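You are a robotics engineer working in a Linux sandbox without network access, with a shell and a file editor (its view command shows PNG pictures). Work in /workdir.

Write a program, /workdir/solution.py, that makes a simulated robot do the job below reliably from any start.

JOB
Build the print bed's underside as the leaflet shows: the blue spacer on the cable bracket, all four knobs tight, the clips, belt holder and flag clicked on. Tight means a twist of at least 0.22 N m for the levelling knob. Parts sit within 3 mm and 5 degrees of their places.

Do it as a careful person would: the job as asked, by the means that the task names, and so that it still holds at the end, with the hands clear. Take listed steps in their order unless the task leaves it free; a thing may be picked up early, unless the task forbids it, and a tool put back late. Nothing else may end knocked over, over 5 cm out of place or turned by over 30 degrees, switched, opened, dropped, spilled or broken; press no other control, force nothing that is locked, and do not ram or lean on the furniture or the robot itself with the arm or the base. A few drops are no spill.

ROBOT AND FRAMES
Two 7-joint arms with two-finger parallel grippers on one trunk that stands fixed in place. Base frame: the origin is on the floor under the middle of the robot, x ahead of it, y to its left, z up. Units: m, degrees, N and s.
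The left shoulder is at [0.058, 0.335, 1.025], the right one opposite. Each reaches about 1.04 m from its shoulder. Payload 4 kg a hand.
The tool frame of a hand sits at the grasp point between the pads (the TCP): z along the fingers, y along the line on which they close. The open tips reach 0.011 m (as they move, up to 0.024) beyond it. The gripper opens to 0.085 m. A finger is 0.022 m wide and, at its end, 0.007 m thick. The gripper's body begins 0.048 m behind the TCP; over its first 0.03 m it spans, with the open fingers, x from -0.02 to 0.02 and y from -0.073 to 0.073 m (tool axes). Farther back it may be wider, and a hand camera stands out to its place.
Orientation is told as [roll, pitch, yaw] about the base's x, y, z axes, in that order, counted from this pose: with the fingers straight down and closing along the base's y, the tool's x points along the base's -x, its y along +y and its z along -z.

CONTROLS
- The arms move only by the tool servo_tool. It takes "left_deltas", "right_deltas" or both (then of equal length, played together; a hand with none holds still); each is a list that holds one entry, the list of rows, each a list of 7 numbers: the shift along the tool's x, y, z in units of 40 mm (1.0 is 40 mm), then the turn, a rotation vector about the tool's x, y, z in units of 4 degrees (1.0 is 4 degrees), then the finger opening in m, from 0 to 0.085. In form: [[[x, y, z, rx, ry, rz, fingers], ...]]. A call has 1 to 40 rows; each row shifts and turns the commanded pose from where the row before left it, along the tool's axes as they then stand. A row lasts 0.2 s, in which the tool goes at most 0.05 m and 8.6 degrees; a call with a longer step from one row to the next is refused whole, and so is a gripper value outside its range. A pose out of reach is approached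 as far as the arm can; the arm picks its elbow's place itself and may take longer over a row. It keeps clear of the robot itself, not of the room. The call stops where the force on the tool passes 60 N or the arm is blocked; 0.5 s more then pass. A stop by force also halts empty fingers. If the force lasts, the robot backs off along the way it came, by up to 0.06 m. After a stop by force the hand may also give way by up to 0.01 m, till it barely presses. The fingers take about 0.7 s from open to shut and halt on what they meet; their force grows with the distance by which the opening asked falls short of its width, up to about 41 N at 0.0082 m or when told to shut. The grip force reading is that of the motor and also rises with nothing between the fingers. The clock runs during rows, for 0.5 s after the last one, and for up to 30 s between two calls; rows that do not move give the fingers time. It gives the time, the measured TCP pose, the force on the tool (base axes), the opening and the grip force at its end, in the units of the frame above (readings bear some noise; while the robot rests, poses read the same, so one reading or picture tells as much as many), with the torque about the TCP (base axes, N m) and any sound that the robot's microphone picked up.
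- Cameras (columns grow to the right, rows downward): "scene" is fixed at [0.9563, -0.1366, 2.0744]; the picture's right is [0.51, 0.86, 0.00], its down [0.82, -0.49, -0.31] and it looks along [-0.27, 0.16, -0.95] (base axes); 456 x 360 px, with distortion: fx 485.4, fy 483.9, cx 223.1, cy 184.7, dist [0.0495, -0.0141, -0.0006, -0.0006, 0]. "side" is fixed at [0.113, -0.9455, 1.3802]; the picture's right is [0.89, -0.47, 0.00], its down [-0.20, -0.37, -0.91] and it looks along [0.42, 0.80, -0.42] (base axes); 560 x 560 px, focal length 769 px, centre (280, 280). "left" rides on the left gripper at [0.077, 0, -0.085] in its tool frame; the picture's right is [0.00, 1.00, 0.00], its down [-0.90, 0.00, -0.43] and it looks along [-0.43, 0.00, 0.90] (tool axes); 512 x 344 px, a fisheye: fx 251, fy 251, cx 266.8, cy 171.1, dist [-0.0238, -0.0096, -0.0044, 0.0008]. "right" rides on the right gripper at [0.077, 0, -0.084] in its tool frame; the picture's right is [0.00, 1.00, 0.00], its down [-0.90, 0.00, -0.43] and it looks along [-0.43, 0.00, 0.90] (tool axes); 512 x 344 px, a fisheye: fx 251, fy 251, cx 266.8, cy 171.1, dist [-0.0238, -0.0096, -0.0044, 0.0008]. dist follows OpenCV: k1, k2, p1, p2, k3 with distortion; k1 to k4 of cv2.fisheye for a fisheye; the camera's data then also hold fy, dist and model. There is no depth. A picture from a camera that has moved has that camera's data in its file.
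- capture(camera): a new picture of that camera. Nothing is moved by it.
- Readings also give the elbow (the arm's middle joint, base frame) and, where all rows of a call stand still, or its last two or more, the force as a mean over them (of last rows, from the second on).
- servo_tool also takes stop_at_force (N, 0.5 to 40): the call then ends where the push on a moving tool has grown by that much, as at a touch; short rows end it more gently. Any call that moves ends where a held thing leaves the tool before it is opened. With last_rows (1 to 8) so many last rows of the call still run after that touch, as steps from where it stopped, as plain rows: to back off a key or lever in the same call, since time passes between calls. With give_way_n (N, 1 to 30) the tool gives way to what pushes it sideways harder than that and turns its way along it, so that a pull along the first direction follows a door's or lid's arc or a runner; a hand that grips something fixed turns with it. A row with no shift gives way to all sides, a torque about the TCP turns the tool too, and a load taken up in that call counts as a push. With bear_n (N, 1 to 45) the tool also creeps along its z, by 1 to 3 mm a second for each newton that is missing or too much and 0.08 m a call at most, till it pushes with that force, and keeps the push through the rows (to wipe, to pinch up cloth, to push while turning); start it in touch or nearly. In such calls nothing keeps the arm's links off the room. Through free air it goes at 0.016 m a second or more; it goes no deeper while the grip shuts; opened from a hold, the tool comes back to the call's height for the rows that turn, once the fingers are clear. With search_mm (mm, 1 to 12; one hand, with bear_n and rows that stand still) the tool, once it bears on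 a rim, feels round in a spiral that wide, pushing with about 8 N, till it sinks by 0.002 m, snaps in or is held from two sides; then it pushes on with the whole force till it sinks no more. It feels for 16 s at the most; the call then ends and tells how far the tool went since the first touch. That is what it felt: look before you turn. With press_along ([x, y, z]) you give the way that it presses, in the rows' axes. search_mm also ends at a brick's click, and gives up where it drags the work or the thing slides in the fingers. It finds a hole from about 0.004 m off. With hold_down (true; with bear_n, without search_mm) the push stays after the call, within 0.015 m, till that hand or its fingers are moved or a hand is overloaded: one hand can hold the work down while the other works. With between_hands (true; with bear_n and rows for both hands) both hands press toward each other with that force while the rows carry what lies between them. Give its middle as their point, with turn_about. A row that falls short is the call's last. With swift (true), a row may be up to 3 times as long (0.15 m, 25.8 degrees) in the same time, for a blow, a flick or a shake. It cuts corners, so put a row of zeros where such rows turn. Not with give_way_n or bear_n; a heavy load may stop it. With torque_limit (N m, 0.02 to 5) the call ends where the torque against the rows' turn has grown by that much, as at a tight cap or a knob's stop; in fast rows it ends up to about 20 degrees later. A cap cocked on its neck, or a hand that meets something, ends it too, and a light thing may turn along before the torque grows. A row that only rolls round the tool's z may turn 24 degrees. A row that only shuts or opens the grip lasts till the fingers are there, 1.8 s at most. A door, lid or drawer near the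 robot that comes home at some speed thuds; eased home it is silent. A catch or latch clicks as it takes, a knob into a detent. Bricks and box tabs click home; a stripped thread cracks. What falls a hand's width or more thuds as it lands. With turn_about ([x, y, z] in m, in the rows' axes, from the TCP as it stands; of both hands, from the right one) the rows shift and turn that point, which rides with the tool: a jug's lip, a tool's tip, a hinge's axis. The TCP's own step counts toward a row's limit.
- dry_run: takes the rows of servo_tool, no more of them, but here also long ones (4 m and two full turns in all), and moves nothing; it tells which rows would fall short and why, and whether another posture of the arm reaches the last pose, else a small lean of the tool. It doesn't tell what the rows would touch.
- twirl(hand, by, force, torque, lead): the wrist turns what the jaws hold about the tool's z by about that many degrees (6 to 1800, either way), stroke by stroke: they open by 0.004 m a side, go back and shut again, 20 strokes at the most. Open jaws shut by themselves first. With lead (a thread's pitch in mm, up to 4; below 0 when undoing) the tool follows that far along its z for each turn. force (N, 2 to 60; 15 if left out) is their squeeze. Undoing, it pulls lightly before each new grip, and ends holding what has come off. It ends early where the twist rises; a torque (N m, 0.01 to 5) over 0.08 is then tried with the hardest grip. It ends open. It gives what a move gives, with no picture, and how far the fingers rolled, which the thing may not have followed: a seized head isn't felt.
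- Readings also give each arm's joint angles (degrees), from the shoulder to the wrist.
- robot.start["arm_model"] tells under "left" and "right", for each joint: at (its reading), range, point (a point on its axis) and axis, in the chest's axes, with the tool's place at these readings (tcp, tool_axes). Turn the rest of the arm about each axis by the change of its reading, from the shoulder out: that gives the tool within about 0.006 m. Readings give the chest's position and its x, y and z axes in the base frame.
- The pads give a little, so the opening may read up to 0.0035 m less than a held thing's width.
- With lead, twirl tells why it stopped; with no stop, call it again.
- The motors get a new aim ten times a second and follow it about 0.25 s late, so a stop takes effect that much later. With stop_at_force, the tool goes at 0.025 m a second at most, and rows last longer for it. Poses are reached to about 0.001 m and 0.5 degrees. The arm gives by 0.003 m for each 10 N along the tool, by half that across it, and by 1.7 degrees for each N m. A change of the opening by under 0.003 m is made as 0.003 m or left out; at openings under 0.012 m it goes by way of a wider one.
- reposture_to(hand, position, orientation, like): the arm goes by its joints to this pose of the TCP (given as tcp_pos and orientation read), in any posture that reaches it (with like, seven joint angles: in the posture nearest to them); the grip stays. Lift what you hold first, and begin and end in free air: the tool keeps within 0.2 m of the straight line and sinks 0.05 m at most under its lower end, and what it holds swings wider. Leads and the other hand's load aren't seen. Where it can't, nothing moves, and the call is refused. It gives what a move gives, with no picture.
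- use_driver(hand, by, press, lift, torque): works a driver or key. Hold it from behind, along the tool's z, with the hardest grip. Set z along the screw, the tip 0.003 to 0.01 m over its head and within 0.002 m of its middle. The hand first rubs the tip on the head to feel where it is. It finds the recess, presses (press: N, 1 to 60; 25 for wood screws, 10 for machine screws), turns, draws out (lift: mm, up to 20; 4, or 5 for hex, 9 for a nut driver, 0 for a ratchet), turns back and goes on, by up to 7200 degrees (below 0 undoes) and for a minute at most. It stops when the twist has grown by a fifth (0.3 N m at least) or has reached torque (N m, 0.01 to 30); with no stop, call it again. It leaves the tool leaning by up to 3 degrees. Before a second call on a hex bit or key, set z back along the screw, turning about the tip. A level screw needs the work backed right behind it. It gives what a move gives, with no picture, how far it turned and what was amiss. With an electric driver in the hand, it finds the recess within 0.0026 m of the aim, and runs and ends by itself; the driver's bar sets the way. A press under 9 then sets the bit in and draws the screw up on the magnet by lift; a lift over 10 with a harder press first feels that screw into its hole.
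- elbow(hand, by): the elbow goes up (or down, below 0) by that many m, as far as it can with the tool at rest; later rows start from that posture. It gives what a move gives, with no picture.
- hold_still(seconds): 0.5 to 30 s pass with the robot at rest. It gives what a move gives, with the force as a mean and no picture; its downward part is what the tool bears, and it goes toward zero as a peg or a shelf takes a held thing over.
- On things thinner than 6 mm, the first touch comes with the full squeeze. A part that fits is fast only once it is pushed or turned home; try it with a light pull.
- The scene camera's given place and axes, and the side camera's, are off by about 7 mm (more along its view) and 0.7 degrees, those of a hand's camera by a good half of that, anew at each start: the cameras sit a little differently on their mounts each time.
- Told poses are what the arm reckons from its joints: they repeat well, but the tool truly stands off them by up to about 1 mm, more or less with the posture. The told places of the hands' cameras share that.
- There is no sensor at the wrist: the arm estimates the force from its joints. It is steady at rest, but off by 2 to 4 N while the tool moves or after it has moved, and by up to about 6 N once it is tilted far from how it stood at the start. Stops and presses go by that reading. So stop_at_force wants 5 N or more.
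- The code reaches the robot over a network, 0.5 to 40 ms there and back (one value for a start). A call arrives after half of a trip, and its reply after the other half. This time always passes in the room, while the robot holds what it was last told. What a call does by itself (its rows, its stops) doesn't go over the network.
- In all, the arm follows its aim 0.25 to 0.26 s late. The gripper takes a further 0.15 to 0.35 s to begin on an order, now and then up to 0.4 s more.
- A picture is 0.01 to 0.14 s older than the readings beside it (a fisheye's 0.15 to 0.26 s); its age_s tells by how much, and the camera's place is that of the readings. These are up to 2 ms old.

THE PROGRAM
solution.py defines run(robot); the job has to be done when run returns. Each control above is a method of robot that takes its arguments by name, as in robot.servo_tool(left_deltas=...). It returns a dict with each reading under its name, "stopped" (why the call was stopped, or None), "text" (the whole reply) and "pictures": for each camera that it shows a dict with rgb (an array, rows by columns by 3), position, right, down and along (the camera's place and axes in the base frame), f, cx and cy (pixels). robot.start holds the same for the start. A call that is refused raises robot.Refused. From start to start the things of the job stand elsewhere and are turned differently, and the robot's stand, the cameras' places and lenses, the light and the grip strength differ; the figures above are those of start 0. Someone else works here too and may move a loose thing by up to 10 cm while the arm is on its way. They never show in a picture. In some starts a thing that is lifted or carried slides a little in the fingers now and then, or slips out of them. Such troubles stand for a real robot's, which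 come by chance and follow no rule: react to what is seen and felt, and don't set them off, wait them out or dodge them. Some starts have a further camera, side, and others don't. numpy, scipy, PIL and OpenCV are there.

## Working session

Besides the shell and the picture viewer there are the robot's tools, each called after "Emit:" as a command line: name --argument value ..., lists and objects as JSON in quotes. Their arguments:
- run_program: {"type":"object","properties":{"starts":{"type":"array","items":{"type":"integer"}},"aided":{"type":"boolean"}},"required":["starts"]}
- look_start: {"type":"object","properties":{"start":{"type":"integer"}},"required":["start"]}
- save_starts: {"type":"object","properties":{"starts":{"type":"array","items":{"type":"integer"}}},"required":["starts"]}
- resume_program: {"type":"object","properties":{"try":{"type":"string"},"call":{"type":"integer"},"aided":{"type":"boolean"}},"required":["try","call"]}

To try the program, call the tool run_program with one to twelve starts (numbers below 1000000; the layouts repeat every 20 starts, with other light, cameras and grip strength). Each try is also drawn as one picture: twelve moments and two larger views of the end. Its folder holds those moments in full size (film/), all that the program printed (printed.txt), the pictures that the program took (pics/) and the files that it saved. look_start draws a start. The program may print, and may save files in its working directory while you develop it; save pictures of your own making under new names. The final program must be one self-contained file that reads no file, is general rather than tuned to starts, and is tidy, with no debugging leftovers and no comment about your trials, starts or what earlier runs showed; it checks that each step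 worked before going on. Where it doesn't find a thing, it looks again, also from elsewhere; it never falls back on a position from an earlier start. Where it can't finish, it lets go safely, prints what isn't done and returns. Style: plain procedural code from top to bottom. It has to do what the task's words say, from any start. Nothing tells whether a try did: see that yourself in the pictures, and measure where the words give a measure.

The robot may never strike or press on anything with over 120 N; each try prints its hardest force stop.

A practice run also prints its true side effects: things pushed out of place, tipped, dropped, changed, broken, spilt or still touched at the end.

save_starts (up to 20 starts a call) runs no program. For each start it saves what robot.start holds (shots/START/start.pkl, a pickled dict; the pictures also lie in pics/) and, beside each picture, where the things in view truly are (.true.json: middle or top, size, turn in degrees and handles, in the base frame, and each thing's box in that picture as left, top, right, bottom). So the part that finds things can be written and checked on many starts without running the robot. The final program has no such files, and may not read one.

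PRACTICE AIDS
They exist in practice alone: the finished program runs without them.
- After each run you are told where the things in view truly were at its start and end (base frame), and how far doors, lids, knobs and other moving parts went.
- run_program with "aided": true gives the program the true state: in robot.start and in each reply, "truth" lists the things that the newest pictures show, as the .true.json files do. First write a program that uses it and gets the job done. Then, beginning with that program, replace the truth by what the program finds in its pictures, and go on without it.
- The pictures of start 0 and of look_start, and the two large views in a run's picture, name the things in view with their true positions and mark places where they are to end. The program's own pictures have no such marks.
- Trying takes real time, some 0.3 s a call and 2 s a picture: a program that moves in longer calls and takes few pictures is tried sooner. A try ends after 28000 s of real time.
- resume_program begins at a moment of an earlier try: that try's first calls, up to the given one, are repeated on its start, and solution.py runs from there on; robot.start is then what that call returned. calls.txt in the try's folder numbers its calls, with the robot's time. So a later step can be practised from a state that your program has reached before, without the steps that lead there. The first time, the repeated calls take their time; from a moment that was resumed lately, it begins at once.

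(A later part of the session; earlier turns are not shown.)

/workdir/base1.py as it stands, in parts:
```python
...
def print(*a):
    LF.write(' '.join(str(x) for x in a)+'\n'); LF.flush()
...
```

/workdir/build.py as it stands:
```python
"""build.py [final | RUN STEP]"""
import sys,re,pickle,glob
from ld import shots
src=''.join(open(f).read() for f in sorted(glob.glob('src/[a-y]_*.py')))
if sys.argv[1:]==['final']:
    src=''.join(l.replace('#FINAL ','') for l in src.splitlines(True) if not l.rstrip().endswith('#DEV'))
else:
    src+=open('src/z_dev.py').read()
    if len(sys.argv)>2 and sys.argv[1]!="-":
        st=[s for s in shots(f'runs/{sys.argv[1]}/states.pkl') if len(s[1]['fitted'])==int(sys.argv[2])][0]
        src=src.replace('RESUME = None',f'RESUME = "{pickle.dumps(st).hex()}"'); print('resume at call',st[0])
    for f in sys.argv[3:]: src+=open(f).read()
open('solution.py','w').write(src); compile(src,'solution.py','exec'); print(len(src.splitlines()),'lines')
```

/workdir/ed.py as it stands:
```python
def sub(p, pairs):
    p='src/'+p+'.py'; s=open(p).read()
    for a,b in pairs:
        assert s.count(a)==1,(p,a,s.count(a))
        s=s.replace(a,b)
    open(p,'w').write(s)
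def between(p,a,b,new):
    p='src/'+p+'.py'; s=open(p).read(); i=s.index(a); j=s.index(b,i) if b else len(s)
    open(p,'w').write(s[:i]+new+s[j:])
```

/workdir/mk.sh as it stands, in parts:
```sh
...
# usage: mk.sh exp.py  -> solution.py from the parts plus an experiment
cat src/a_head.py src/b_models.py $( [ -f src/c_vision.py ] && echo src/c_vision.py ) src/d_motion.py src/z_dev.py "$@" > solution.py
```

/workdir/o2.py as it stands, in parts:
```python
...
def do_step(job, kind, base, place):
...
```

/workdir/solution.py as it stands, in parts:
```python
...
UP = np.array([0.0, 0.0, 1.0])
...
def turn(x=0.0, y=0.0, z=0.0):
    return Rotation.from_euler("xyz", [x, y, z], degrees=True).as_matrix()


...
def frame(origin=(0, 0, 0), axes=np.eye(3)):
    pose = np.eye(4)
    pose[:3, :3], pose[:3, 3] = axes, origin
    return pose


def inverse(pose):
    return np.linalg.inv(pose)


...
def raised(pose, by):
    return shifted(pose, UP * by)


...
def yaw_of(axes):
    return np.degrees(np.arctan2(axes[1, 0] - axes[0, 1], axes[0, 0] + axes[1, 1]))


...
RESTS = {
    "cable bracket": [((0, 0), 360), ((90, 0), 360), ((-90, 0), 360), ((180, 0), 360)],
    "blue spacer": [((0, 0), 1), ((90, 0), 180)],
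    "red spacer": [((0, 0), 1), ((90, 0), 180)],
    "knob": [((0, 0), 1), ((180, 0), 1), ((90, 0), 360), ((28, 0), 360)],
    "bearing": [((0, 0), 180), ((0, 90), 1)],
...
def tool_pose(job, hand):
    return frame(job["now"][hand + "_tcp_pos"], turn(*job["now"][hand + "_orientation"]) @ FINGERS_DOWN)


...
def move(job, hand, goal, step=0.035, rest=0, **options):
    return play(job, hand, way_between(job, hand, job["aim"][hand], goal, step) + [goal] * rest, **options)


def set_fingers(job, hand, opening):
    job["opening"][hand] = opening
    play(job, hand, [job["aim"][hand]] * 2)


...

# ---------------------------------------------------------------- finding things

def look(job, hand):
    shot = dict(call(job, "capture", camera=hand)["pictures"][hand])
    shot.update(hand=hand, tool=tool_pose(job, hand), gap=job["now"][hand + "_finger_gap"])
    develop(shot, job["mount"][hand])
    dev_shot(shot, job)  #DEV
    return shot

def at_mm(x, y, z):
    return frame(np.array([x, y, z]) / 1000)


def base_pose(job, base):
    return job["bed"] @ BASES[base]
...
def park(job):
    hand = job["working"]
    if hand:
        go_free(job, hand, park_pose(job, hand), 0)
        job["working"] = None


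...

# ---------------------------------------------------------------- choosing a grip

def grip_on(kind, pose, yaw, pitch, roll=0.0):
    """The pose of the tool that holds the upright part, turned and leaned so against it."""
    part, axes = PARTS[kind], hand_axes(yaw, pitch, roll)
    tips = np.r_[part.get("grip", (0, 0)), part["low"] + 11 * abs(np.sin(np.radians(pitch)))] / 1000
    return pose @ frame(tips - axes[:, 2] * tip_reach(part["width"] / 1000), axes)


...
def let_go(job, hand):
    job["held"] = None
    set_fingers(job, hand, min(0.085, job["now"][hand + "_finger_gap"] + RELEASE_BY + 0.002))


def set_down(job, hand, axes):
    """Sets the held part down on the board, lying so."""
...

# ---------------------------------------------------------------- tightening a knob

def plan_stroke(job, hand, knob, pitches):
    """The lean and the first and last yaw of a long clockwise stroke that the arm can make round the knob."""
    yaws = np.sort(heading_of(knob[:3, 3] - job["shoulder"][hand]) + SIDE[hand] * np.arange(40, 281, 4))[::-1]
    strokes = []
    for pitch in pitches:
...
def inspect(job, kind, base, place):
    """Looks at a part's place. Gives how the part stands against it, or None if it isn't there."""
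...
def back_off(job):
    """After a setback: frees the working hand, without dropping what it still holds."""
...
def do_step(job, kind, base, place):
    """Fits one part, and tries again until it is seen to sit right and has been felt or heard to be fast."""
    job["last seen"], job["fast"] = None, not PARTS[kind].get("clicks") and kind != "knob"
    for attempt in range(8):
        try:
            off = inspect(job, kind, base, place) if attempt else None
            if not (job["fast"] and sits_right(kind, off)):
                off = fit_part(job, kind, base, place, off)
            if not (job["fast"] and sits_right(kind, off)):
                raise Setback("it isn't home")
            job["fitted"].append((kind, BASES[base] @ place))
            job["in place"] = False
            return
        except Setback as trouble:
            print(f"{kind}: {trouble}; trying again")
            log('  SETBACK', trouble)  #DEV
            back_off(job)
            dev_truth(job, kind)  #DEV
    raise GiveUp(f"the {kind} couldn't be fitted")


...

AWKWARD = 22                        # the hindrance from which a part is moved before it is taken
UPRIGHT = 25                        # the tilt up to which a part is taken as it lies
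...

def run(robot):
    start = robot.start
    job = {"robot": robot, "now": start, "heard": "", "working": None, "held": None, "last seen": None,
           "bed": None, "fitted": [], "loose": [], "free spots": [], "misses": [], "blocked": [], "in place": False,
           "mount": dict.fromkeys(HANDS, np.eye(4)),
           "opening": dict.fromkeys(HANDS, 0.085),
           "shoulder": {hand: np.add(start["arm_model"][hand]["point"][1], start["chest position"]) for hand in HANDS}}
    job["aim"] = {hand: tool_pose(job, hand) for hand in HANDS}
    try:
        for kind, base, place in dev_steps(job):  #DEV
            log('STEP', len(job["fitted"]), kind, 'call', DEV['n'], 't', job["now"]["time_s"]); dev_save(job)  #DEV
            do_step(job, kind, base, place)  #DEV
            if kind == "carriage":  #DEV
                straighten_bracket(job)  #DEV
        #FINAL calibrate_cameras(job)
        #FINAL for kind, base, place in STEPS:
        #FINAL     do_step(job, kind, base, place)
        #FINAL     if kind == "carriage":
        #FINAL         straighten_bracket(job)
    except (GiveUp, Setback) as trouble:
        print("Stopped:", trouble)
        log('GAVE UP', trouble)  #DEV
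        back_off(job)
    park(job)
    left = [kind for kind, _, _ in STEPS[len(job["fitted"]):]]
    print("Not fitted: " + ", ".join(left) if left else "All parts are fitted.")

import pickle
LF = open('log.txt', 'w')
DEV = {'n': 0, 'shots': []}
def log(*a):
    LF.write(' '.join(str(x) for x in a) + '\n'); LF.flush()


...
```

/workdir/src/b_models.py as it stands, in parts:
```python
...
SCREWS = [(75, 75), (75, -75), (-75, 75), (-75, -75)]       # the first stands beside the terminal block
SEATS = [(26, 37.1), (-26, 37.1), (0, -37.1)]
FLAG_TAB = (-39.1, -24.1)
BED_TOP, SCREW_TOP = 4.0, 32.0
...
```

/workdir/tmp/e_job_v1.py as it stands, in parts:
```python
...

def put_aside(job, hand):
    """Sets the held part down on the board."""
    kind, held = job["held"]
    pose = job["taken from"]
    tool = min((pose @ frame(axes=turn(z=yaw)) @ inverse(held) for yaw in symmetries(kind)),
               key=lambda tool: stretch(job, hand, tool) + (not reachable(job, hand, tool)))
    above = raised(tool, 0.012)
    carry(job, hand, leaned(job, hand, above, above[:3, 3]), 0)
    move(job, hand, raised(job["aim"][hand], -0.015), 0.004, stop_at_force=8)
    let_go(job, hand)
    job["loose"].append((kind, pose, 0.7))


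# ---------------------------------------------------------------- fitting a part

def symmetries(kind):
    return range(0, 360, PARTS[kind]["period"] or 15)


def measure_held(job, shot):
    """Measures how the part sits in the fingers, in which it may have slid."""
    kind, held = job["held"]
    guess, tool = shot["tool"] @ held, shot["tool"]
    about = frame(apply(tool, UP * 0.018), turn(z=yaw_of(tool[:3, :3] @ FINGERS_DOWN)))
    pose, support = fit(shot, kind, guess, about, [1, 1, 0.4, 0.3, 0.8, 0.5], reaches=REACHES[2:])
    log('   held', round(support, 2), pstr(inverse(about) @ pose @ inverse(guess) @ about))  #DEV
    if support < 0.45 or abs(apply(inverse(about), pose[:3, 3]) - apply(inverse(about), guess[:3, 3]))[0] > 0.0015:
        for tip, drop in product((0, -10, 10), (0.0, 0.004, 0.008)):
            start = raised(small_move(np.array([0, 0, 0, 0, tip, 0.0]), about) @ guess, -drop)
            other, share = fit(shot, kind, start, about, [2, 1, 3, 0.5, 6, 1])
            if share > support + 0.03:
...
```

```bash
cd /workdir
cat > tmp/e5.py <<'EOF'
from ed import *
between('g_fit','AWKWARD = 22 ','def run(robot):','')
sub('e_find',[('''def at_mm(x, y, z):
    return frame(np.array([x, y, z]) / 1000)


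''',''),
('''# ---------------------------------------------------------------- finding things
''','''# ---------------------------------------------------------------- finding things

WORK_AREA = (0.2, 0.68)     # how far from the bed's middle, along its x and y, loose parts are looked for
SURE = 0.55                 # the merit from which a find is trusted
LEAST_SUPPORT = {"bed": 0.45, "carriage": 0.36}

''')])
sub('a_head',[('''def inverse(pose):''','''def at_mm(x, y, z):
    return frame(np.array([x, y, z]) / 1000)


def inverse(pose):''')])
s=open('src/b_models.py').read()
s+='''
# The leaflet's steps: each part, what it goes on, and its place there. Heights are over the bed's foot.
CARRIAGE_HEIGHT, KNOB_ON_TIP, KNOB_DOWN = 22.0, 31.0, 26.0
BASES = {"bed": np.eye(4), "carriage": at_mm(0, 0, CARRIAGE_HEIGHT)}
STEPS = [
    ("cable bracket", "bed", at_mm(*SCREWS[0], 0)),
    ("blue spacer", "bed", at_mm(*SCREWS[0], 8)),
    *[("red spacer", "bed", at_mm(*screw, BED_TOP)) for screw in SCREWS[1:]],
    ("carriage", "bed", BASES["carriage"]),
    *[("knob", "bed", at_mm(*screw, KNOB_DOWN)) for screw in SCREWS],
    *[("bearing", "carriage", at_mm(*seat, 5.5)) for seat in SEATS],
    *[("clip", "carriage", at_mm(*seat, 4)) for seat in SEATS],
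    ("belt holder", "carriage", at_mm(0, 0, 4)),
    ("flag", "carriage", at_mm(*FLAG_TAB, 4)),
]
'''
open('src/b_models.py','w').write(s)
sub('f_grip',[('''# ---------------------------------------------------------------- choosing a grip
''','''# ---------------------------------------------------------------- choosing a grip

HOVER = 0.005               # a held part is measured this far above where it can first touch
RELEASE_BY = 0.009          # how much wider than a part the fingers open to let it go
AWKWARD = 22                # the hindrance from which a part is moved before it is taken
UPRIGHT = 25                # the tilt up to which a part is taken as it lies

''')])
sub('g_fit',[('''# ---------------------------------------------------------------- tightening a knob
''','''# ---------------------------------------------------------------- tightening a knob

THREAD_PITCH = 0.0007
SNUG, TIGHT = 0.3, 0.43     # N m as read, which can be 0.2 more than the knob's twist

'''),
("""            off = inspect(job, kind, base, place) if attempt else None
""","""            if attempt > 2:
                park(job)
            off = inspect(job, kind, base, place) if attempt else None
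"""),
("""        log('GAVE UP', trouble)  #DEV
        back_off(job)
    park(job)
""","""        log('GAVE UP', trouble)  #DEV
    for leave in (back_off, park):
        try:
            leave(job)
        except Setback as trouble:
            print("While clearing the hands:", trouble)
"""),
])
EOF
PYTHONPATH=. python tmp/e5.py && python build.py final && python lint.py | grep -v "unused local"; awk 'length>120{print FILENAME": "FNR": "length}' solution.py; sed -n '/^def back_off/,$p' solution.py; python build.py - - o2.py
```

```text
1796 lines
unused globals ['SCREW_TOP', 'make_model', 'run']
long lines []
solution.py: 1210: 121
solution.py: 1246: 121
def back_off(job):
    """After a setback: frees the working hand, without dropping what it still holds."""
    hand = job["working"]
    if hand is None:
        return
    if job["held"]:
        job["last seen"], job["width"] = tool_pose(job, hand)[:3, 3] * [1, 1, 0] + UP * job["bed"][2, 3], 0.0
        set_fingers(job, hand, 0.0)
    if job["held"] and job["now"][hand + "_finger_gap"] > 0.002 and not job["in place"]:
        (kind, held), job["width"] = job["held"], job["now"][hand + "_finger_gap"]
        axes = (tool_pose(job, hand) @ held)[:3, :3]
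        rest = max((turn(*rest) for rest, _ in RESTS.get(kind, [((0, 0), 0)])), key=lambda rest: rest[2] @ axes[2])
        try:
            set_down(job, hand, turn(z=yaw_of(axes @ rest.T)) @ rest)
        except (Setback, GiveUp) as trouble:
            print(f"{kind}: {trouble}")
    if job["opening"][hand] == 0:
        let_go(job, hand)
    job["held"], job["in place"] = None, False


def do_step(job, kind, base, place):
    """Fits one part, and tries again until it is seen to sit right and has been felt or heard to be fast."""
    job["last seen"], job["fast"] = None, not PARTS[kind].get("clicks") and kind != "knob"
    for attempt in range(8):
        try:
            if attempt > 2:
                park(job)
            off = inspect(job, kind, base, place) if attempt else None
            if not (job["fast"] and sits_right(kind, off)):
                off = fit_part(job, kind, base, place, off)
            if not (job["fast"] and sits_right(kind, off)):
                raise Setback("it isn't home")
            job["fitted"].append((kind, BASES[base] @ place))
            job["in place"] = False
            return
        except Setback as trouble:
            print(f"{kind}: {trouble}; trying again")
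            back_off(job)
    raise GiveUp(f"the {kind} couldn't be fitted")


def straighten_bracket(job):
    """The bracket can swing on its screw until a knob clamps it."""
    kind, base, place = STEPS[0]
    for _ in range(3):
        try:
            off = inspect(job, kind, base, place)
            if off is None or abs(yaw_of(off)) < 2.5:
                return
            fit_part(job, kind, base, place, off)
        except Setback as trouble:
            print(f"{kind}: {trouble}; trying again")
        back_off(job)


def run(robot):
    start = robot.start
    job = {"robot": robot, "now": start, "heard": "", "working": None, "held": None, "last seen": None,
           "bed": None, "fitted": [], "loose": [], "free spots": [], "misses": [], "blocked": [], "in place": False,
           "mount": dict.fromkeys(HANDS, np.eye(4)),
           "opening": dict.fromkeys(HANDS, 0.085),
           "shoulder": {hand: np.add(start["arm_model"][hand]["point"][1], start["chest position"]) for hand in HANDS}}
    job["aim"] = {hand: tool_pose(job, hand) for hand in HANDS}
    try:
        calibrate_cameras(job)
        for kind, base, place in STEPS:
            do_step(job, kind, base, place)
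            if kind == "carriage":
                straighten_bracket(job)
    except (GiveUp, Setback) as trouble:
        print("Stopped:", trouble)
    for leave in (back_off, park):
        try:
            leave(job)
        except Setback as trouble:
            print("While clearing the hands:", trouble)
    left = [kind for kind, _, _ in STEPS[len(job["fitted"]):]]
    print("Not fitted: " + ", ".join(left) if left else "All parts are fitted.")
1933 lines
```

```bash
cd /workdir && cat > tmp/e6.py <<'EOF'
from ed import *
between('g_fit','def back_off(job):','def do_step(','''def put_aside(job, hand):
    """Sets down what the hand holds, on a free spot or, if that fails, on whatever lies below."""
    (kind, held), job["width"] = job["held"], job["now"][hand + "_finger_gap"]
    axes = (tool_pose(job, hand) @ held)[:3, :3]
    rest = max((turn(*rest) for rest, _ in RESTS.get(kind, [((0, 0), 0)])), key=lambda rest: rest[2] @ axes[2])
    try:
        set_down(job, hand, turn(z=yaw_of(axes @ rest.T)) @ rest)
    except (Setback, GiveUp) as trouble:
        print(f"{kind}: {trouble}")
        job["held"], aim = None, job["aim"][hand]
        if job["now"][hand + "_finger_gap"] > 0.002:
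            move(job, hand, raised(aim, job["bed"][2, 3] + 0.02 - aim[2, 3]), 0.004, stop_at_force=8)


def back_off(job):
    """After a setback: frees the working hand, without dropping what it still holds."""
    hand = job["working"]
    if hand is None:
        return
    if job["held"]:
        job["last seen"], job["width"] = tool_pose(job, hand)[:3, 3] * [1, 1, 0] + UP * job["bed"][2, 3], 0.0
        set_fingers(job, hand, 0.0)
        if job["now"][hand + "_finger_gap"] > 0.002 and not job["in place"]:
            put_aside(job, hand)
    if job["opening"][hand] == 0:
        let_go(job, hand)
    job["held"], job["in place"] = None, False


''')
EOF
PYTHONPATH=. python tmp/e6.py && python build.py final && awk 'length>120{print FNR": "$0}' solution.py; python build.py - - o2.py
```

```text
1804 lines
1210:     points += [(x, y, z) for y in (-24, -8, 8, 24) for x, z in ((-20, -48), (-38, -80), (60, -70), (80, -75), (98, -85))]
1246:     options = [(abs(pitch) * (1.8 if pitch < 0 else 1) + 2 * abs(roll) + 6 * (hand != job["working"]), hand, pitch, roll)
1941 lines
```

Emit:
run_program --starts '[24,25,26,27,28,29,30,31,32,33]'

```text
start 24: the program ran to its end; ended at 1086 s after 543 calls; force stops 0; side effects: none; picture: runs/028_start24/film.png
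truly, at the start (base frame, m): cable bracket middle [0.827, 0.209, 0.758], turned -180.0 degrees; short bed spacer middle [0.777, 0.225, 0.756], turned -90.0 degrees; long bed spacer middle [0.73, 0.225, 0.758], turned -90.0 degrees; long bed spacer middle [0.683, 0.225, 0.758], turned -90.0 degrees; long bed spacer middle [0.636, 0.225, 0.758], turned -90.0 degrees; bed carriage middle [0.715, 0.363, 0.767], turned -90.0 degrees; linear bearing middle [0.769, -0.213, 0.76], turned -90.0 degrees; linear bearing middle [0.769, -0.273, 0.76], turned -90.0 degrees; linear bearing middle [0.701, -0.273, 0.76], turned -90.0 degrees; levelling knob middle [0.771, -0.073, 0.757], turned -90.0 degrees; levelling knob middle [0.771, -0.143, 0.757], turned -90.0 degrees; levelling knob middle [0.701, -0.073, 0.757], turned -90.0 degrees; levelling knob middle [0.701, -0.143, 0.757], turned -90.0 degrees; bearing clip middle [0.637, -0.202, 0.762], turned -90.0 degrees; bearing clip middle [0.637, -0.272, 0.762], turned -90.0 degrees; bearing clip middle [0.701, -0.212, 0.762], turned -90.0 degrees
truly, at the end (base frame, m): cable bracket middle [0.784, 0.15, 0.758], turned -93.0 degrees; short bed spacer middle [0.768, 0.151, 0.764], turned -71.0 degrees; long bed spacer middle [0.615, 0.003, 0.762], turned -116.0 degrees; long bed spacer middle [0.618, 0.153, 0.762], turned -92.0 degrees; long bed spacer middle [0.765, 0.001, 0.762], turned -102.0 degrees; bed carriage middle [0.691, 0.077, 0.777], turned -91.0 degrees; linear bearing middle [0.667, 0.115, 0.786], turned -91.0 degrees; linear bearing middle [0.691, 0.04, 0.786], turned -91.0 degrees; linear bearing middle [0.718, 0.113, 0.786], turned -91.0 degrees; levelling knob middle [0.772, -0.071, 0.757], turned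 -90.0 degrees; levelling knob middle [0.771, -0.141, 0.757], turned -90.0 degrees; levelling knob middle [0.758, 0.103, 0.767], turned 7.0 degrees; levelling knob middle [0.768, 0.151, 0.783], turned 146.0 degrees; bearing clip middle [0.718, 0.113, 0.788], turned -92.0 degrees; bearing clip middle [0.691, 0.04, 0.788], turned 89.0 degrees; bearing clip middle [0.666, 0.114, 0.788], turned -91.0 degrees
blue spacer: it slipped out of the fingers; trying again
knob: it slipped out of the fingers; trying again
knob: the bed isn't where it was; trying again
clip: it slipped out of the fingers; trying again
belt holder: it slipped out of the fingers; trying again
GAVE UP no belt holder can be found and taken
flag: it slipped out of the fingers; trying again
All parts are fitted.

start 25: the program ran to its end; ended at 391 s after 219 calls; force stops 0; side effects: none; picture: runs/028_start25/film.png
truly, at the start (base frame, m): cable bracket middle [0.827, 0.209, 0.758], turned -180.0 degrees; short bed spacer middle [0.777, 0.225, 0.756], turned -90.0 degrees; long bed spacer middle [0.73, 0.225, 0.758], turned -90.0 degrees; long bed spacer middle [0.683, 0.225, 0.758], turned -90.0 degrees; long bed spacer middle [0.636, 0.225, 0.758], turned -90.0 degrees; bed carriage middle [0.715, 0.363, 0.767], turned -90.0 degrees; linear bearing middle [0.769, -0.213, 0.76], turned -90.0 degrees; linear bearing middle [0.769, -0.273, 0.76], turned -90.0 degrees; linear bearing middle [0.701, -0.273, 0.76], turned -90.0 degrees; levelling knob middle [0.771, -0.073, 0.757], turned -90.0 degrees; levelling knob middle [0.771, -0.143, 0.757], turned -90.0 degrees; levelling knob middle [0.701, -0.073, 0.757], turned -90.0 degrees; levelling knob middle [0.701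, -0.143, 0.757], turned -90.0 degrees; bearing clip middle [0.637, -0.202, 0.762], turned -90.0 degrees; bearing clip middle [0.637, -0.272, 0.762], turned -90.0 degrees; bearing clip middle [0.701, -0.212, 0.762], turned -90.0 degrees
truly, at the end (base frame, m): cable bracket middle [0.782, 0.149, 0.758], turned -90.0 degrees; short bed spacer middle [0.766, 0.148, 0.764], turned -22.0 degrees; long bed spacer middle [0.765, -0.002, 0.762], turned 2.0 degrees; long bed spacer middle [0.76, -0.043, 0.756], turned -10.0 degrees; long bed spacer middle [0.616, 0.149, 0.762], turned -106.0 degrees; bed carriage middle [0.715, 0.363, 0.767], turned -90.0 degrees; linear bearing middle [0.769, -0.213, 0.76], turned -90.0 degrees; linear bearing middle [0.769, -0.273, 0.76], turned -90.0 degrees; linear bearing middle [0.701, -0.273, 0.76], turned -90.0 degrees; levelling knob middle [0.771, -0.073, 0.757], turned -90.0 degrees; levelling knob middle [0.771, -0.143, 0.757], turned -90.0 degrees; levelling knob middle [0.701, -0.073, 0.757], turned -90.0 degrees; levelling knob middle [0.701, -0.143, 0.757], turned -90.0 degrees; bearing clip middle [0.637, -0.202, 0.762], turned -90.0 degrees; bearing clip middle [0.637, -0.272, 0.762], turned -90.0 degrees; bearing clip middle [0.701, -0.212, 0.762], turned -90.0 degrees
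blue spacer: it slipped out of the fingers; trying again
red spacer: the fingers didn't get hold of it; trying again
red spacer: it slipped out of the fingers; trying again
GAVE UP no red spacer can be found and taken
Stopped: no red spacer can be found and taken
Not fitted: red spacer, carriage, knob, bearing, bearing, bearing, clip, clip, clip, belt holder, flag

start 26: the program ran to its end; ended at 1128 s after 597 calls; force stops 0; side effects: none; picture: runs/028_start26/film.png
truly, at the start (base frame, m): cable bracket middle [0.827, 0.209, 0.758], turned -180.0 degrees; short bed spacer middle [0.777, 0.225, 0.756], turned -90.0 degrees; long bed spacer middle [0.73, 0.225, 0.758], turned -90.0 degrees; long bed spacer middle [0.683, 0.225, 0.758], turned -90.0 degrees; long bed spacer middle [0.636, 0.225, 0.758], turned -90.0 degrees; bed carriage middle [0.715, 0.363, 0.767], turned -90.0 degrees; linear bearing middle [0.769, -0.213, 0.76], turned -90.0 degrees; linear bearing middle [0.769, -0.273, 0.76], turned -90.0 degrees; linear bearing middle [0.701, -0.273, 0.76], turned -90.0 degrees; levelling knob middle [0.771, -0.073, 0.757], turned -90.0 degrees; levelling knob middle [0.771, -0.143, 0.757], turned -90.0 degrees; levelling knob middle [0.701, -0.073, 0.757], turned -90.0 degrees; levelling knob middle [0.701, -0.143, 0.757], turned -90.0 degrees; bearing clip middle [0.637, -0.202, 0.762], turned -90.0 degrees; bearing clip middle [0.637, -0.272, 0.762], turned -90.0 degrees; bearing clip middle [0.701, -0.212, 0.762], turned -90.0 degrees
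truly, at the end (base frame, m): cable bracket middle [0.782, 0.149, 0.758], turned -93.0 degrees; short bed spacer middle [0.767, 0.149, 0.764], turned -23.0 degrees; long bed spacer middle [0.765, -0.001, 0.762], turned -109.0 degrees; long bed spacer middle [0.617, 0.15, 0.762], turned -94.0 degrees; long bed spacer middle [0.614, 0.0, 0.762], turned -106.0 degrees; bed carriage middle [0.69, 0.074, 0.777], turned -91.0 degrees; linear bearing middle [0.665, 0.113, 0.786], turned -90.0 degrees; linear bearing middle [0.689, 0.037, 0.786], turned -91.0 degrees; linear bearing middle [0.717, 0.112, 0.786], turned -90.0 degrees; levelling knob middle [0.772, -0.073, 0.757], turned -90.0 degrees; levelling knob middle [0.771, -0.143, 0.757], turned -90.0 degrees; levelling knob middle [0.766, 0.149, 0.783], turned -81.0 degrees; levelling knob middle [0.701, -0.142, 0.757], turned -90.0 degrees; bearing clip middle [0.689, 0.037, 0.788], turned -91.0 degrees; bearing clip middle [0.665, 0.112, 0.788], turned -91.0 degrees; bearing clip middle [0.717, 0.111, 0.788], turned -91.0 degrees
blue spacer: it slipped out of the fingers; trying again
red spacer: it slipped out of the fingers; trying again
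bearing: it slipped out of the fingers; trying again
bearing: it slipped out of the fingers; trying again
bearing: it slipped out of the fingers; trying again
clip: it slipped out of the fingers; trying again
clip: it slipped out of the fingers; trying again
belt holder: it slipped out of the fingers; trying again
All parts are fitted.

start 27: the program ran to its end; ended at 1082 s after 556 calls; force stops 0; side effects: none; picture: runs/028_start27/film.png
truly, at the start (base frame, m): cable bracket middle [0.827, 0.209, 0.758], turned -180.0 degrees; short bed spacer middle [0.777, 0.225, 0.756], turned -90.0 degrees; long bed spacer middle [0.73, 0.225, 0.758], turned -90.0 degrees; long bed spacer middle [0.683, 0.225, 0.758], turned -90.0 degrees; long bed spacer middle [0.636, 0.225, 0.758], turned -90.0 degrees; bed carriage middle [0.715, 0.363, 0.767], turned -90.0 degrees; linear bearing middle [0.769, -0.213, 0.76], turned -90.0 degrees; linear bearing middle [0.769, -0.273, 0.76], turned -90.0 degrees; linear bearing middle [0.701, -0.273, 0.76], turned -90.0 degrees; levelling knob middle [0.771, -0.073, 0.757], turned -90.0 degrees; levelling knob middle [0.771, -0.143, 0.757], turned -90.0 degrees; levelling knob middle [0.701, -0.073, 0.757], turned -90.0 degrees; levelling knob middle [0.701, -0.143, 0.757], turned -90.0 degrees; bearing clip middle [0.637, -0.202, 0.762], turned -90.0 degrees; bearing clip middle [0.637, -0.272, 0.762], turned -90.0 degrees; bearing clip middle [0.701, -0.212, 0.762], turned -90.0 degrees
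truly, at the end (base frame, m): cable bracket middle [0.781, 0.149, 0.758], turned -92.0 degrees; short bed spacer middle [0.765, 0.15, 0.764], turned 91.0 degrees; long bed spacer middle [0.613, 0.001, 0.762], turned -108.0 degrees; long bed spacer middle [0.763, -0.001, 0.762], turned 18.0 degrees; long bed spacer middle [0.615, 0.151, 0.762], turned 97.0 degrees; bed carriage middle [0.689, 0.076, 0.777], turned -91.0 degrees; linear bearing middle [0.689, 0.039, 0.786], turned -91.0 degrees; linear bearing middle [0.664, 0.112, 0.786], turned -91.0 degrees; linear bearing middle [0.715, 0.112, 0.786], turned -91.0 degrees; levelling knob middle [0.77, -0.073, 0.757], turned -90.0 degrees; levelling knob middle [0.771, -0.143, 0.757], turned -90.0 degrees; levelling knob middle [0.682, 0.224, 0.766], turned 82.0 degrees; levelling knob middle [0.765, 0.149, 0.783], turned -86.0 degrees; bearing clip middle [0.663, 0.113, 0.788], turned -90.0 degrees; bearing clip middle [0.715, 0.112, 0.788], turned -91.0 degrees; bearing clip middle [0.688, 0.039, 0.788], turned -91.0 degrees
blue spacer: it slipped out of the fingers; trying again
red spacer: it slipped out of the fingers; trying again
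red spacer: it slipped out of the fingers; trying again
knob: it slipped out of the fingers; trying again
bearing: it slipped out of the fingers; trying again
bearing: it slipped out of the fingers; trying again
clip: it slipped out of the fingers; trying again
clip: it slipped out of the fingers; trying again
belt holder: it slipped out of the fingers; trying again
flag: it slipped out of the fingers; trying again
All parts are fitted.

start 28: the program ran to its end; ended at 1032 s after 573 calls; force stops 0; side effects: none; picture: runs/028_start28/film.png
truly, at the start (base frame, m): cable bracket middle [0.827, 0.209, 0.758], turned -180.0 degrees; short bed spacer middle [0.777, 0.225, 0.756], turned -90.0 degrees; long bed spacer middle [0.73, 0.225, 0.758], turned -90.0 degrees; long bed spacer middle [0.683, 0.225, 0.758], turned -90.0 degrees; long bed spacer middle [0.636, 0.225, 0.758], turned -90.0 degrees; bed carriage middle [0.715, 0.363, 0.767], turned -90.0 degrees; linear bearing middle [0.769, -0.213, 0.76], turned -90.0 degrees; linear bearing middle [0.769, -0.273, 0.76], turned -90.0 degrees; linear bearing middle [0.701, -0.273, 0.76], turned -90.0 degrees; levelling knob middle [0.771, -0.073, 0.757], turned -90.0 degrees; levelling knob middle [0.771, -0.143, 0.757], turned -90.0 degrees; levelling knob middle [0.701, -0.073, 0.757], turned -90.0 degrees; levelling knob middle [0.701, -0.143, 0.757], turned -90.0 degrees; bearing clip middle [0.637, -0.202, 0.762], turned -90.0 degrees; bearing clip middle [0.637, -0.272, 0.762], turned -90.0 degrees; bearing clip middle [0.701, -0.212, 0.762], turned -90.0 degrees
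truly, at the end (base frame, m): cable bracket middle [0.783, 0.149, 0.758], turned -91.0 degrees; short bed spacer middle [0.767, 0.15, 0.764], turned -110.0 degrees; long bed spacer middle [0.617, 0.152, 0.762], turned -88.0 degrees; long bed spacer middle [0.766, 0.0, 0.762], turned -109.0 degrees; long bed spacer middle [0.616, 0.001, 0.762], turned -104.0 degrees; bed carriage middle [0.691, 0.075, 0.777], turned -91.0 degrees; linear bearing middle [0.728, -0.124, 0.763], turned -63.0 degrees; linear bearing middle [0.666, 0.113, 0.786], turned -91.0 degrees; linear bearing middle [0.718, 0.111, 0.786], turned -91.0 degrees; levelling knob middle [0.772, -0.072, 0.757], turned -90.0 degrees; levelling knob middle [0.775, -0.141, 0.757], turned -94.0 degrees; levelling knob middle [0.768, 0.15, 0.783], turned -76.0 degrees; levelling knob middle [0.699, -0.144, 0.757], turned -86.0 degrees; bearing clip middle [0.718, 0.112, 0.788], turned -91.0 degrees; bearing clip middle [0.691, 0.038, 0.788], turned -91.0 degrees; bearing clip middle [0.666, 0.113, 0.788], turned -91.0 degrees
cable bracket: it slipped out of the fingers; trying again
bearing: it slipped out of the fingers; trying again
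GAVE UP no bearing can be found and taken
All parts are fitted.

start 29: the program ran to its end; ended at 1007 s after 556 calls; force stops 0; side effects: none; picture: runs/028_start29/film.png
truly, at the start (base frame, m): cable bracket middle [0.827, 0.209, 0.758], turned -180.0 degrees; short bed spacer middle [0.777, 0.225, 0.756], turned -90.0 degrees; long bed spacer middle [0.73, 0.225, 0.758], turned -90.0 degrees; long bed spacer middle [0.683, 0.225, 0.758], turned -90.0 degrees; long bed spacer middle [0.636, 0.225, 0.758], turned -90.0 degrees; bed carriage middle [0.715, 0.363, 0.767], turned -90.0 degrees; linear bearing middle [0.769, -0.213, 0.76], turned -90.0 degrees; linear bearing middle [0.769, -0.273, 0.76], turned -90.0 degrees; linear bearing middle [0.701, -0.273, 0.76], turned -90.0 degrees; levelling knob middle [0.771, -0.073, 0.757], turned -90.0 degrees; levelling knob middle [0.771, -0.143, 0.757], turned -90.0 degrees; levelling knob middle [0.701, -0.073, 0.757], turned -90.0 degrees; levelling knob middle [0.701, -0.143, 0.757], turned -90.0 degrees; bearing clip middle [0.637, -0.202, 0.762], turned -90.0 degrees; bearing clip middle [0.637, -0.272, 0.762], turned -90.0 degrees; bearing clip middle [0.701, -0.212, 0.762], turned -90.0 degrees
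truly, at the end (base frame, m): cable bracket middle [0.783, 0.147, 0.758], turned -93.0 degrees; short bed spacer middle [0.767, 0.148, 0.764], turned -20.0 degrees; long bed spacer middle [0.617, 0.15, 0.762], turned 42.0 degrees; long bed spacer middle [0.615, -0.001, 0.762], turned -99.0 degrees; long bed spacer middle [0.764, -0.002, 0.762], turned -104.0 degrees; bed carriage middle [0.691, 0.073, 0.777], turned -91.0 degrees; linear bearing middle [0.665, 0.111, 0.786], turned 89.0 degrees; linear bearing middle [0.69, 0.037, 0.786], turned -91.0 degrees; linear bearing middle [0.717, 0.11, 0.786], turned -90.0 degrees; levelling knob middle [0.776, -0.072, 0.757], turned -92.0 degrees; levelling knob middle [0.772, -0.144, 0.757], turned -90.0 degrees; levelling knob middle [0.766, 0.148, 0.783], turned -128.0 degrees; levelling knob middle [0.702, -0.144, 0.757], turned -90.0 degrees; bearing clip middle [0.665, 0.11, 0.788], turned -90.0 degrees; bearing clip middle [0.69, 0.036, 0.788], turned -91.0 degrees; bearing clip middle [0.717, 0.11, 0.788], turned -91.0 degrees
blue spacer: it slipped out of the fingers; trying again
red spacer: it slipped out of the fingers; trying again
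bearing: it slipped out of the fingers; trying again
bearing: it slipped out of the fingers; trying again
bearing: it slipped out of the fingers; trying again
bearing: it slipped out of the fingers; trying again
All parts are fitted.

start 30: the program ran to its end; ended at 1094 s after 571 calls; force stops 1, the hardest at 60 N; side effects: none; picture: runs/028_start30/film.png
truly, at the start (base frame, m): cable bracket middle [0.827, 0.209, 0.758], turned -180.0 degrees; short bed spacer middle [0.777, 0.225, 0.756], turned -90.0 degrees; long bed spacer middle [0.73, 0.225, 0.758], turned -90.0 degrees; long bed spacer middle [0.683, 0.225, 0.758], turned -90.0 degrees; long bed spacer middle [0.636, 0.225, 0.758], turned -90.0 degrees; bed carriage middle [0.715, 0.363, 0.767], turned -90.0 degrees; linear bearing middle [0.769, -0.213, 0.76], turned -90.0 degrees; linear bearing middle [0.769, -0.273, 0.76], turned -90.0 degrees; linear bearing middle [0.701, -0.273, 0.76], turned -90.0 degrees; levelling knob middle [0.771, -0.073, 0.757], turned -90.0 degrees; levelling knob middle [0.771, -0.143, 0.757], turned -90.0 degrees; levelling knob middle [0.701, -0.073, 0.757], turned -90.0 degrees; levelling knob middle [0.701, -0.143, 0.757], turned -90.0 degrees; bearing clip middle [0.637, -0.202, 0.762], turned -90.0 degrees; bearing clip middle [0.637, -0.272, 0.762], turned -90.0 degrees; bearing clip middle [0.701, -0.212, 0.762], turned -90.0 degrees
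truly, at the end (base frame, m): cable bracket middle [0.782, 0.149, 0.758], turned -91.0 degrees; short bed spacer middle [0.766, 0.149, 0.764], turned 4.0 degrees; long bed spacer middle [0.614, 0.0, 0.762], turned -109.0 degrees; long bed spacer middle [0.764, 0.0, 0.762], turned -109.0 degrees; long bed spacer middle [0.615, 0.151, 0.762], turned 35.0 degrees; bed carriage middle [0.689, 0.076, 0.777], turned -91.0 degrees; linear bearing middle [0.664, 0.114, 0.786], turned 90.0 degrees; linear bearing middle [0.689, 0.04, 0.786], turned -90.0 degrees; linear bearing middle [0.716, 0.113, 0.786], turned -91.0 degrees; levelling knob middle [0.771, -0.073, 0.757], turned -90.0 degrees; levelling knob middle [0.77, -0.143, 0.757], turned -90.0 degrees; levelling knob middle [0.616, 0.151, 0.783], turned -64.0 degrees; levelling knob middle [0.7, -0.143, 0.757], turned -90.0 degrees; bearing clip middle [0.716, 0.113, 0.788], turned -91.0 degrees; bearing clip middle [0.664, 0.113, 0.788], turned -90.0 degrees; bearing clip middle [0.689, 0.039, 0.788], turned -90.0 degrees
blue spacer: the fingers didn't get hold of it; trying again
red spacer: it slipped out of the fingers; trying again
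carriage: it slipped out of the fingers; trying again
knob: it slipped out of the fingers; trying again
bearing: it slipped out of the fingers; trying again
clip: it slipped out of the fingers; trying again
flag: it slipped out of the fingers; trying again
All parts are fitted.

start 31: the program ran to its end; ended at 812 s after 449 calls; force stops 0; side effects: none; picture: runs/028_start31/film.png
truly, at the start (base frame, m): cable bracket middle [0.827, 0.209, 0.758], turned -180.0 degrees; short bed spacer middle [0.777, 0.225, 0.756], turned -90.0 degrees; long bed spacer middle [0.73, 0.225, 0.758], turned -90.0 degrees; long bed spacer middle [0.683, 0.225, 0.758], turned -90.0 degrees; long bed spacer middle [0.636, 0.225, 0.758], turned -90.0 degrees; bed carriage middle [0.715, 0.363, 0.767], turned -90.0 degrees; linear bearing middle [0.769, -0.213, 0.76], turned -90.0 degrees; linear bearing middle [0.769, -0.273, 0.76], turned -90.0 degrees; linear bearing middle [0.701, -0.273, 0.76], turned -90.0 degrees; levelling knob middle [0.771, -0.073, 0.757], turned -90.0 degrees; levelling knob middle [0.771, -0.143, 0.757], turned -90.0 degrees; levelling knob middle [0.701, -0.073, 0.757], turned -90.0 degrees; levelling knob middle [0.701, -0.143, 0.757], turned -90.0 degrees; bearing clip middle [0.637, -0.202, 0.762], turned -90.0 degrees; bearing clip middle [0.637, -0.272, 0.762], turned -90.0 degrees; bearing clip middle [0.701, -0.212, 0.762], turned -90.0 degrees
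truly, at the end (base frame, m): cable bracket middle [0.78, 0.149, 0.758], turned -91.0 degrees; short bed spacer middle [0.764, 0.149, 0.764], turned -105.0 degrees; long bed spacer middle [0.614, 0.151, 0.762], turned 43.0 degrees; long bed spacer middle [0.611, 0.001, 0.762], turned 33.0 degrees; long bed spacer middle [0.762, -0.001, 0.762], turned -104.0 degrees; bed carriage middle [0.688, 0.075, 0.777], turned -91.0 degrees; linear bearing middle [0.662, 0.113, 0.786], turned -91.0 degrees; linear bearing middle [0.687, 0.037, 0.786], turned -91.0 degrees; linear bearing middle [0.714, 0.111, 0.786], turned -91.0 degrees; levelling knob middle [0.769, -0.073, 0.757], turned -90.0 degrees; levelling knob middle [0.769, -0.143, 0.757], turned -90.0 degrees; levelling knob middle [0.755, 0.11, 0.772], turned 8.0 degrees; levelling knob middle [0.764, 0.149, 0.788], turned -157.0 degrees; bearing clip middle [0.714, 0.112, 0.788], turned -90.0 degrees; bearing clip middle [0.662, 0.113, 0.788], turned -91.0 degrees; bearing clip middle [0.687, 0.038, 0.788], turned -91.0 degrees
red spacer: it slipped out of the fingers; trying again
red spacer: it slipped out of the fingers; trying again
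knob: it slipped out of the fingers; trying again
knob: the bed isn't where it was; trying again
bearing: it slipped out of the fingers; trying again
bearing: it slipped out of the fingers; trying again
clip: it slipped out of the fingers; trying again
All parts are fitted.

start 32: the program ran to its end; ended at 989 s after 557 calls; force stops 0; side effects: none; picture: runs/028_start32/film.png
truly, at the start (base frame, m): cable bracket middle [0.827, 0.209, 0.758], turned -180.0 degrees; short bed spacer middle [0.777, 0.225, 0.756], turned -90.0 degrees; long bed spacer middle [0.73, 0.225, 0.758], turned -90.0 degrees; long bed spacer middle [0.683, 0.225, 0.758], turned -90.0 degrees; long bed spacer middle [0.636, 0.225, 0.758], turned -90.0 degrees; bed carriage middle [0.715, 0.363, 0.767], turned -90.0 degrees; linear bearing middle [0.769, -0.213, 0.76], turned -90.0 degrees; linear bearing middle [0.769, -0.273, 0.76], turned -90.0 degrees; linear bearing middle [0.701, -0.273, 0.76], turned -90.0 degrees; levelling knob middle [0.771, -0.073, 0.757], turned -90.0 degrees; levelling knob middle [0.771, -0.143, 0.757], turned -90.0 degrees; levelling knob middle [0.701, -0.073, 0.757], turned -90.0 degrees; levelling knob middle [0.701, -0.143, 0.757], turned -90.0 degrees; bearing clip middle [0.637, -0.202, 0.762], turned -90.0 degrees; bearing clip middle [0.637, -0.272, 0.762], turned -90.0 degrees; bearing clip middle [0.701, -0.212, 0.762], turned -90.0 degrees
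truly, at the end (base frame, m): cable bracket middle [0.781, 0.148, 0.758], turned -93.0 degrees; short bed spacer middle [0.765, 0.149, 0.764], turned -92.0 degrees; long bed spacer middle [0.614, 0.0, 0.762], turned -105.0 degrees; long bed spacer middle [0.616, 0.15, 0.762], turned -92.0 degrees; long bed spacer middle [0.764, -0.001, 0.762], turned -111.0 degrees; bed carriage middle [0.69, 0.074, 0.777], turned -91.0 degrees; linear bearing middle [0.665, 0.111, 0.786], turned 90.0 degrees; linear bearing middle [0.689, 0.037, 0.786], turned -91.0 degrees; linear bearing middle [0.717, 0.111, 0.786], turned -90.0 degrees; levelling knob middle [0.771, -0.073, 0.757], turned -90.0 degrees; levelling knob middle [0.771, -0.141, 0.757], turned -77.0 degrees; levelling knob middle [0.701, -0.073, 0.757], turned -92.0 degrees; levelling knob middle [0.614, 0.0, 0.783], turned 179.0 degrees; bearing clip middle [0.665, 0.111, 0.788], turned -91.0 degrees; bearing clip middle [0.717, 0.111, 0.788], turned -91.0 degrees; bearing clip middle [0.69, 0.037, 0.788], turned -91.0 degrees
cable bracket: it slipped out of the fingers; trying again
blue spacer: it slipped out of the fingers; trying again
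bearing: it slipped out of the fingers; trying again
bearing: it slipped out of the fingers; trying again
bearing: it slipped out of the fingers; trying again
clip: it slipped out of the fingers; trying again
belt holder: the fingers didn't get hold of it; trying again
belt holder: it slipped out of the fingers; trying again
All parts are fitted.

start 33: the program ran to its end; ended at 1035 s after 556 calls; force stops 0; side effects: none; picture: runs/028_start33/film.png
truly, at the start (base frame, m): cable bracket middle [0.827, 0.209, 0.758], turned -180.0 degrees; short bed spacer middle [0.777, 0.225, 0.756], turned -90.0 degrees; long bed spacer middle [0.73, 0.225, 0.758], turned -90.0 degrees; long bed spacer middle [0.683, 0.225, 0.758], turned -90.0 degrees; long bed spacer middle [0.636, 0.225, 0.758], turned -90.0 degrees; bed carriage middle [0.715, 0.363, 0.767], turned -90.0 degrees; linear bearing middle [0.769, -0.213, 0.76], turned -90.0 degrees; linear bearing middle [0.769, -0.273, 0.76], turned -90.0 degrees; linear bearing middle [0.701, -0.273, 0.76], turned -90.0 degrees; levelling knob middle [0.771, -0.073, 0.757], turned -90.0 degrees; levelling knob middle [0.771, -0.143, 0.757], turned -90.0 degrees; levelling knob middle [0.701, -0.073, 0.757], turned -90.0 degrees; levelling knob middle [0.701, -0.143, 0.757], turned -90.0 degrees; bearing clip middle [0.637, -0.202, 0.762], turned -90.0 degrees; bearing clip middle [0.637, -0.272, 0.762], turned -90.0 degrees; bearing clip middle [0.701, -0.212, 0.762], turned -90.0 degrees
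truly, at the end (base frame, m): cable bracket middle [0.785, 0.146, 0.758], turned -92.0 degrees; short bed spacer middle [0.77, 0.146, 0.764], turned -7.0 degrees; long bed spacer middle [0.617, -0.002, 0.762], turned 7.0 degrees; long bed spacer middle [0.619, 0.148, 0.762], turned -87.0 degrees; long bed spacer middle [0.767, -0.004, 0.762], turned 12.0 degrees; bed carriage middle [0.694, 0.072, 0.777], turned -90.0 degrees; linear bearing middle [0.668, 0.11, 0.786], turned -90.0 degrees; linear bearing middle [0.72, 0.11, 0.786], turned -90.0 degrees; linear bearing middle [0.694, 0.034, 0.786], turned -90.0 degrees; levelling knob middle [0.773, -0.076, 0.757], turned -90.0 degrees; levelling knob middle [0.773, -0.146, 0.757], turned -90.0 degrees; levelling knob middle [0.619, 0.148, 0.783], turned 119.0 degrees; levelling knob middle [0.703, -0.146, 0.757], turned -90.0 degrees; bearing clip middle [0.72, 0.109, 0.788], turned -90.0 degrees; bearing clip middle [0.693, 0.035, 0.788], turned -91.0 degrees; bearing clip middle [0.668, 0.109, 0.788], turned -90.0 degrees
cable bracket: it slipped out of the fingers; trying again
blue spacer: it slipped out of the fingers; trying again
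red spacer: it slipped out of the fingers; trying again
red spacer: it slipped out of the fingers; trying again
knob: it slipped out of the fingers; trying again
bearing: it slipped out of the fingers; trying again
bearing: it slipped out of the fingers; trying again
bearing: it slipped out of the fingers; trying again
belt holder: it slipped out of the fingers; trying again
flag: it slipped out of the fingers; trying again
All parts are fitted.
```

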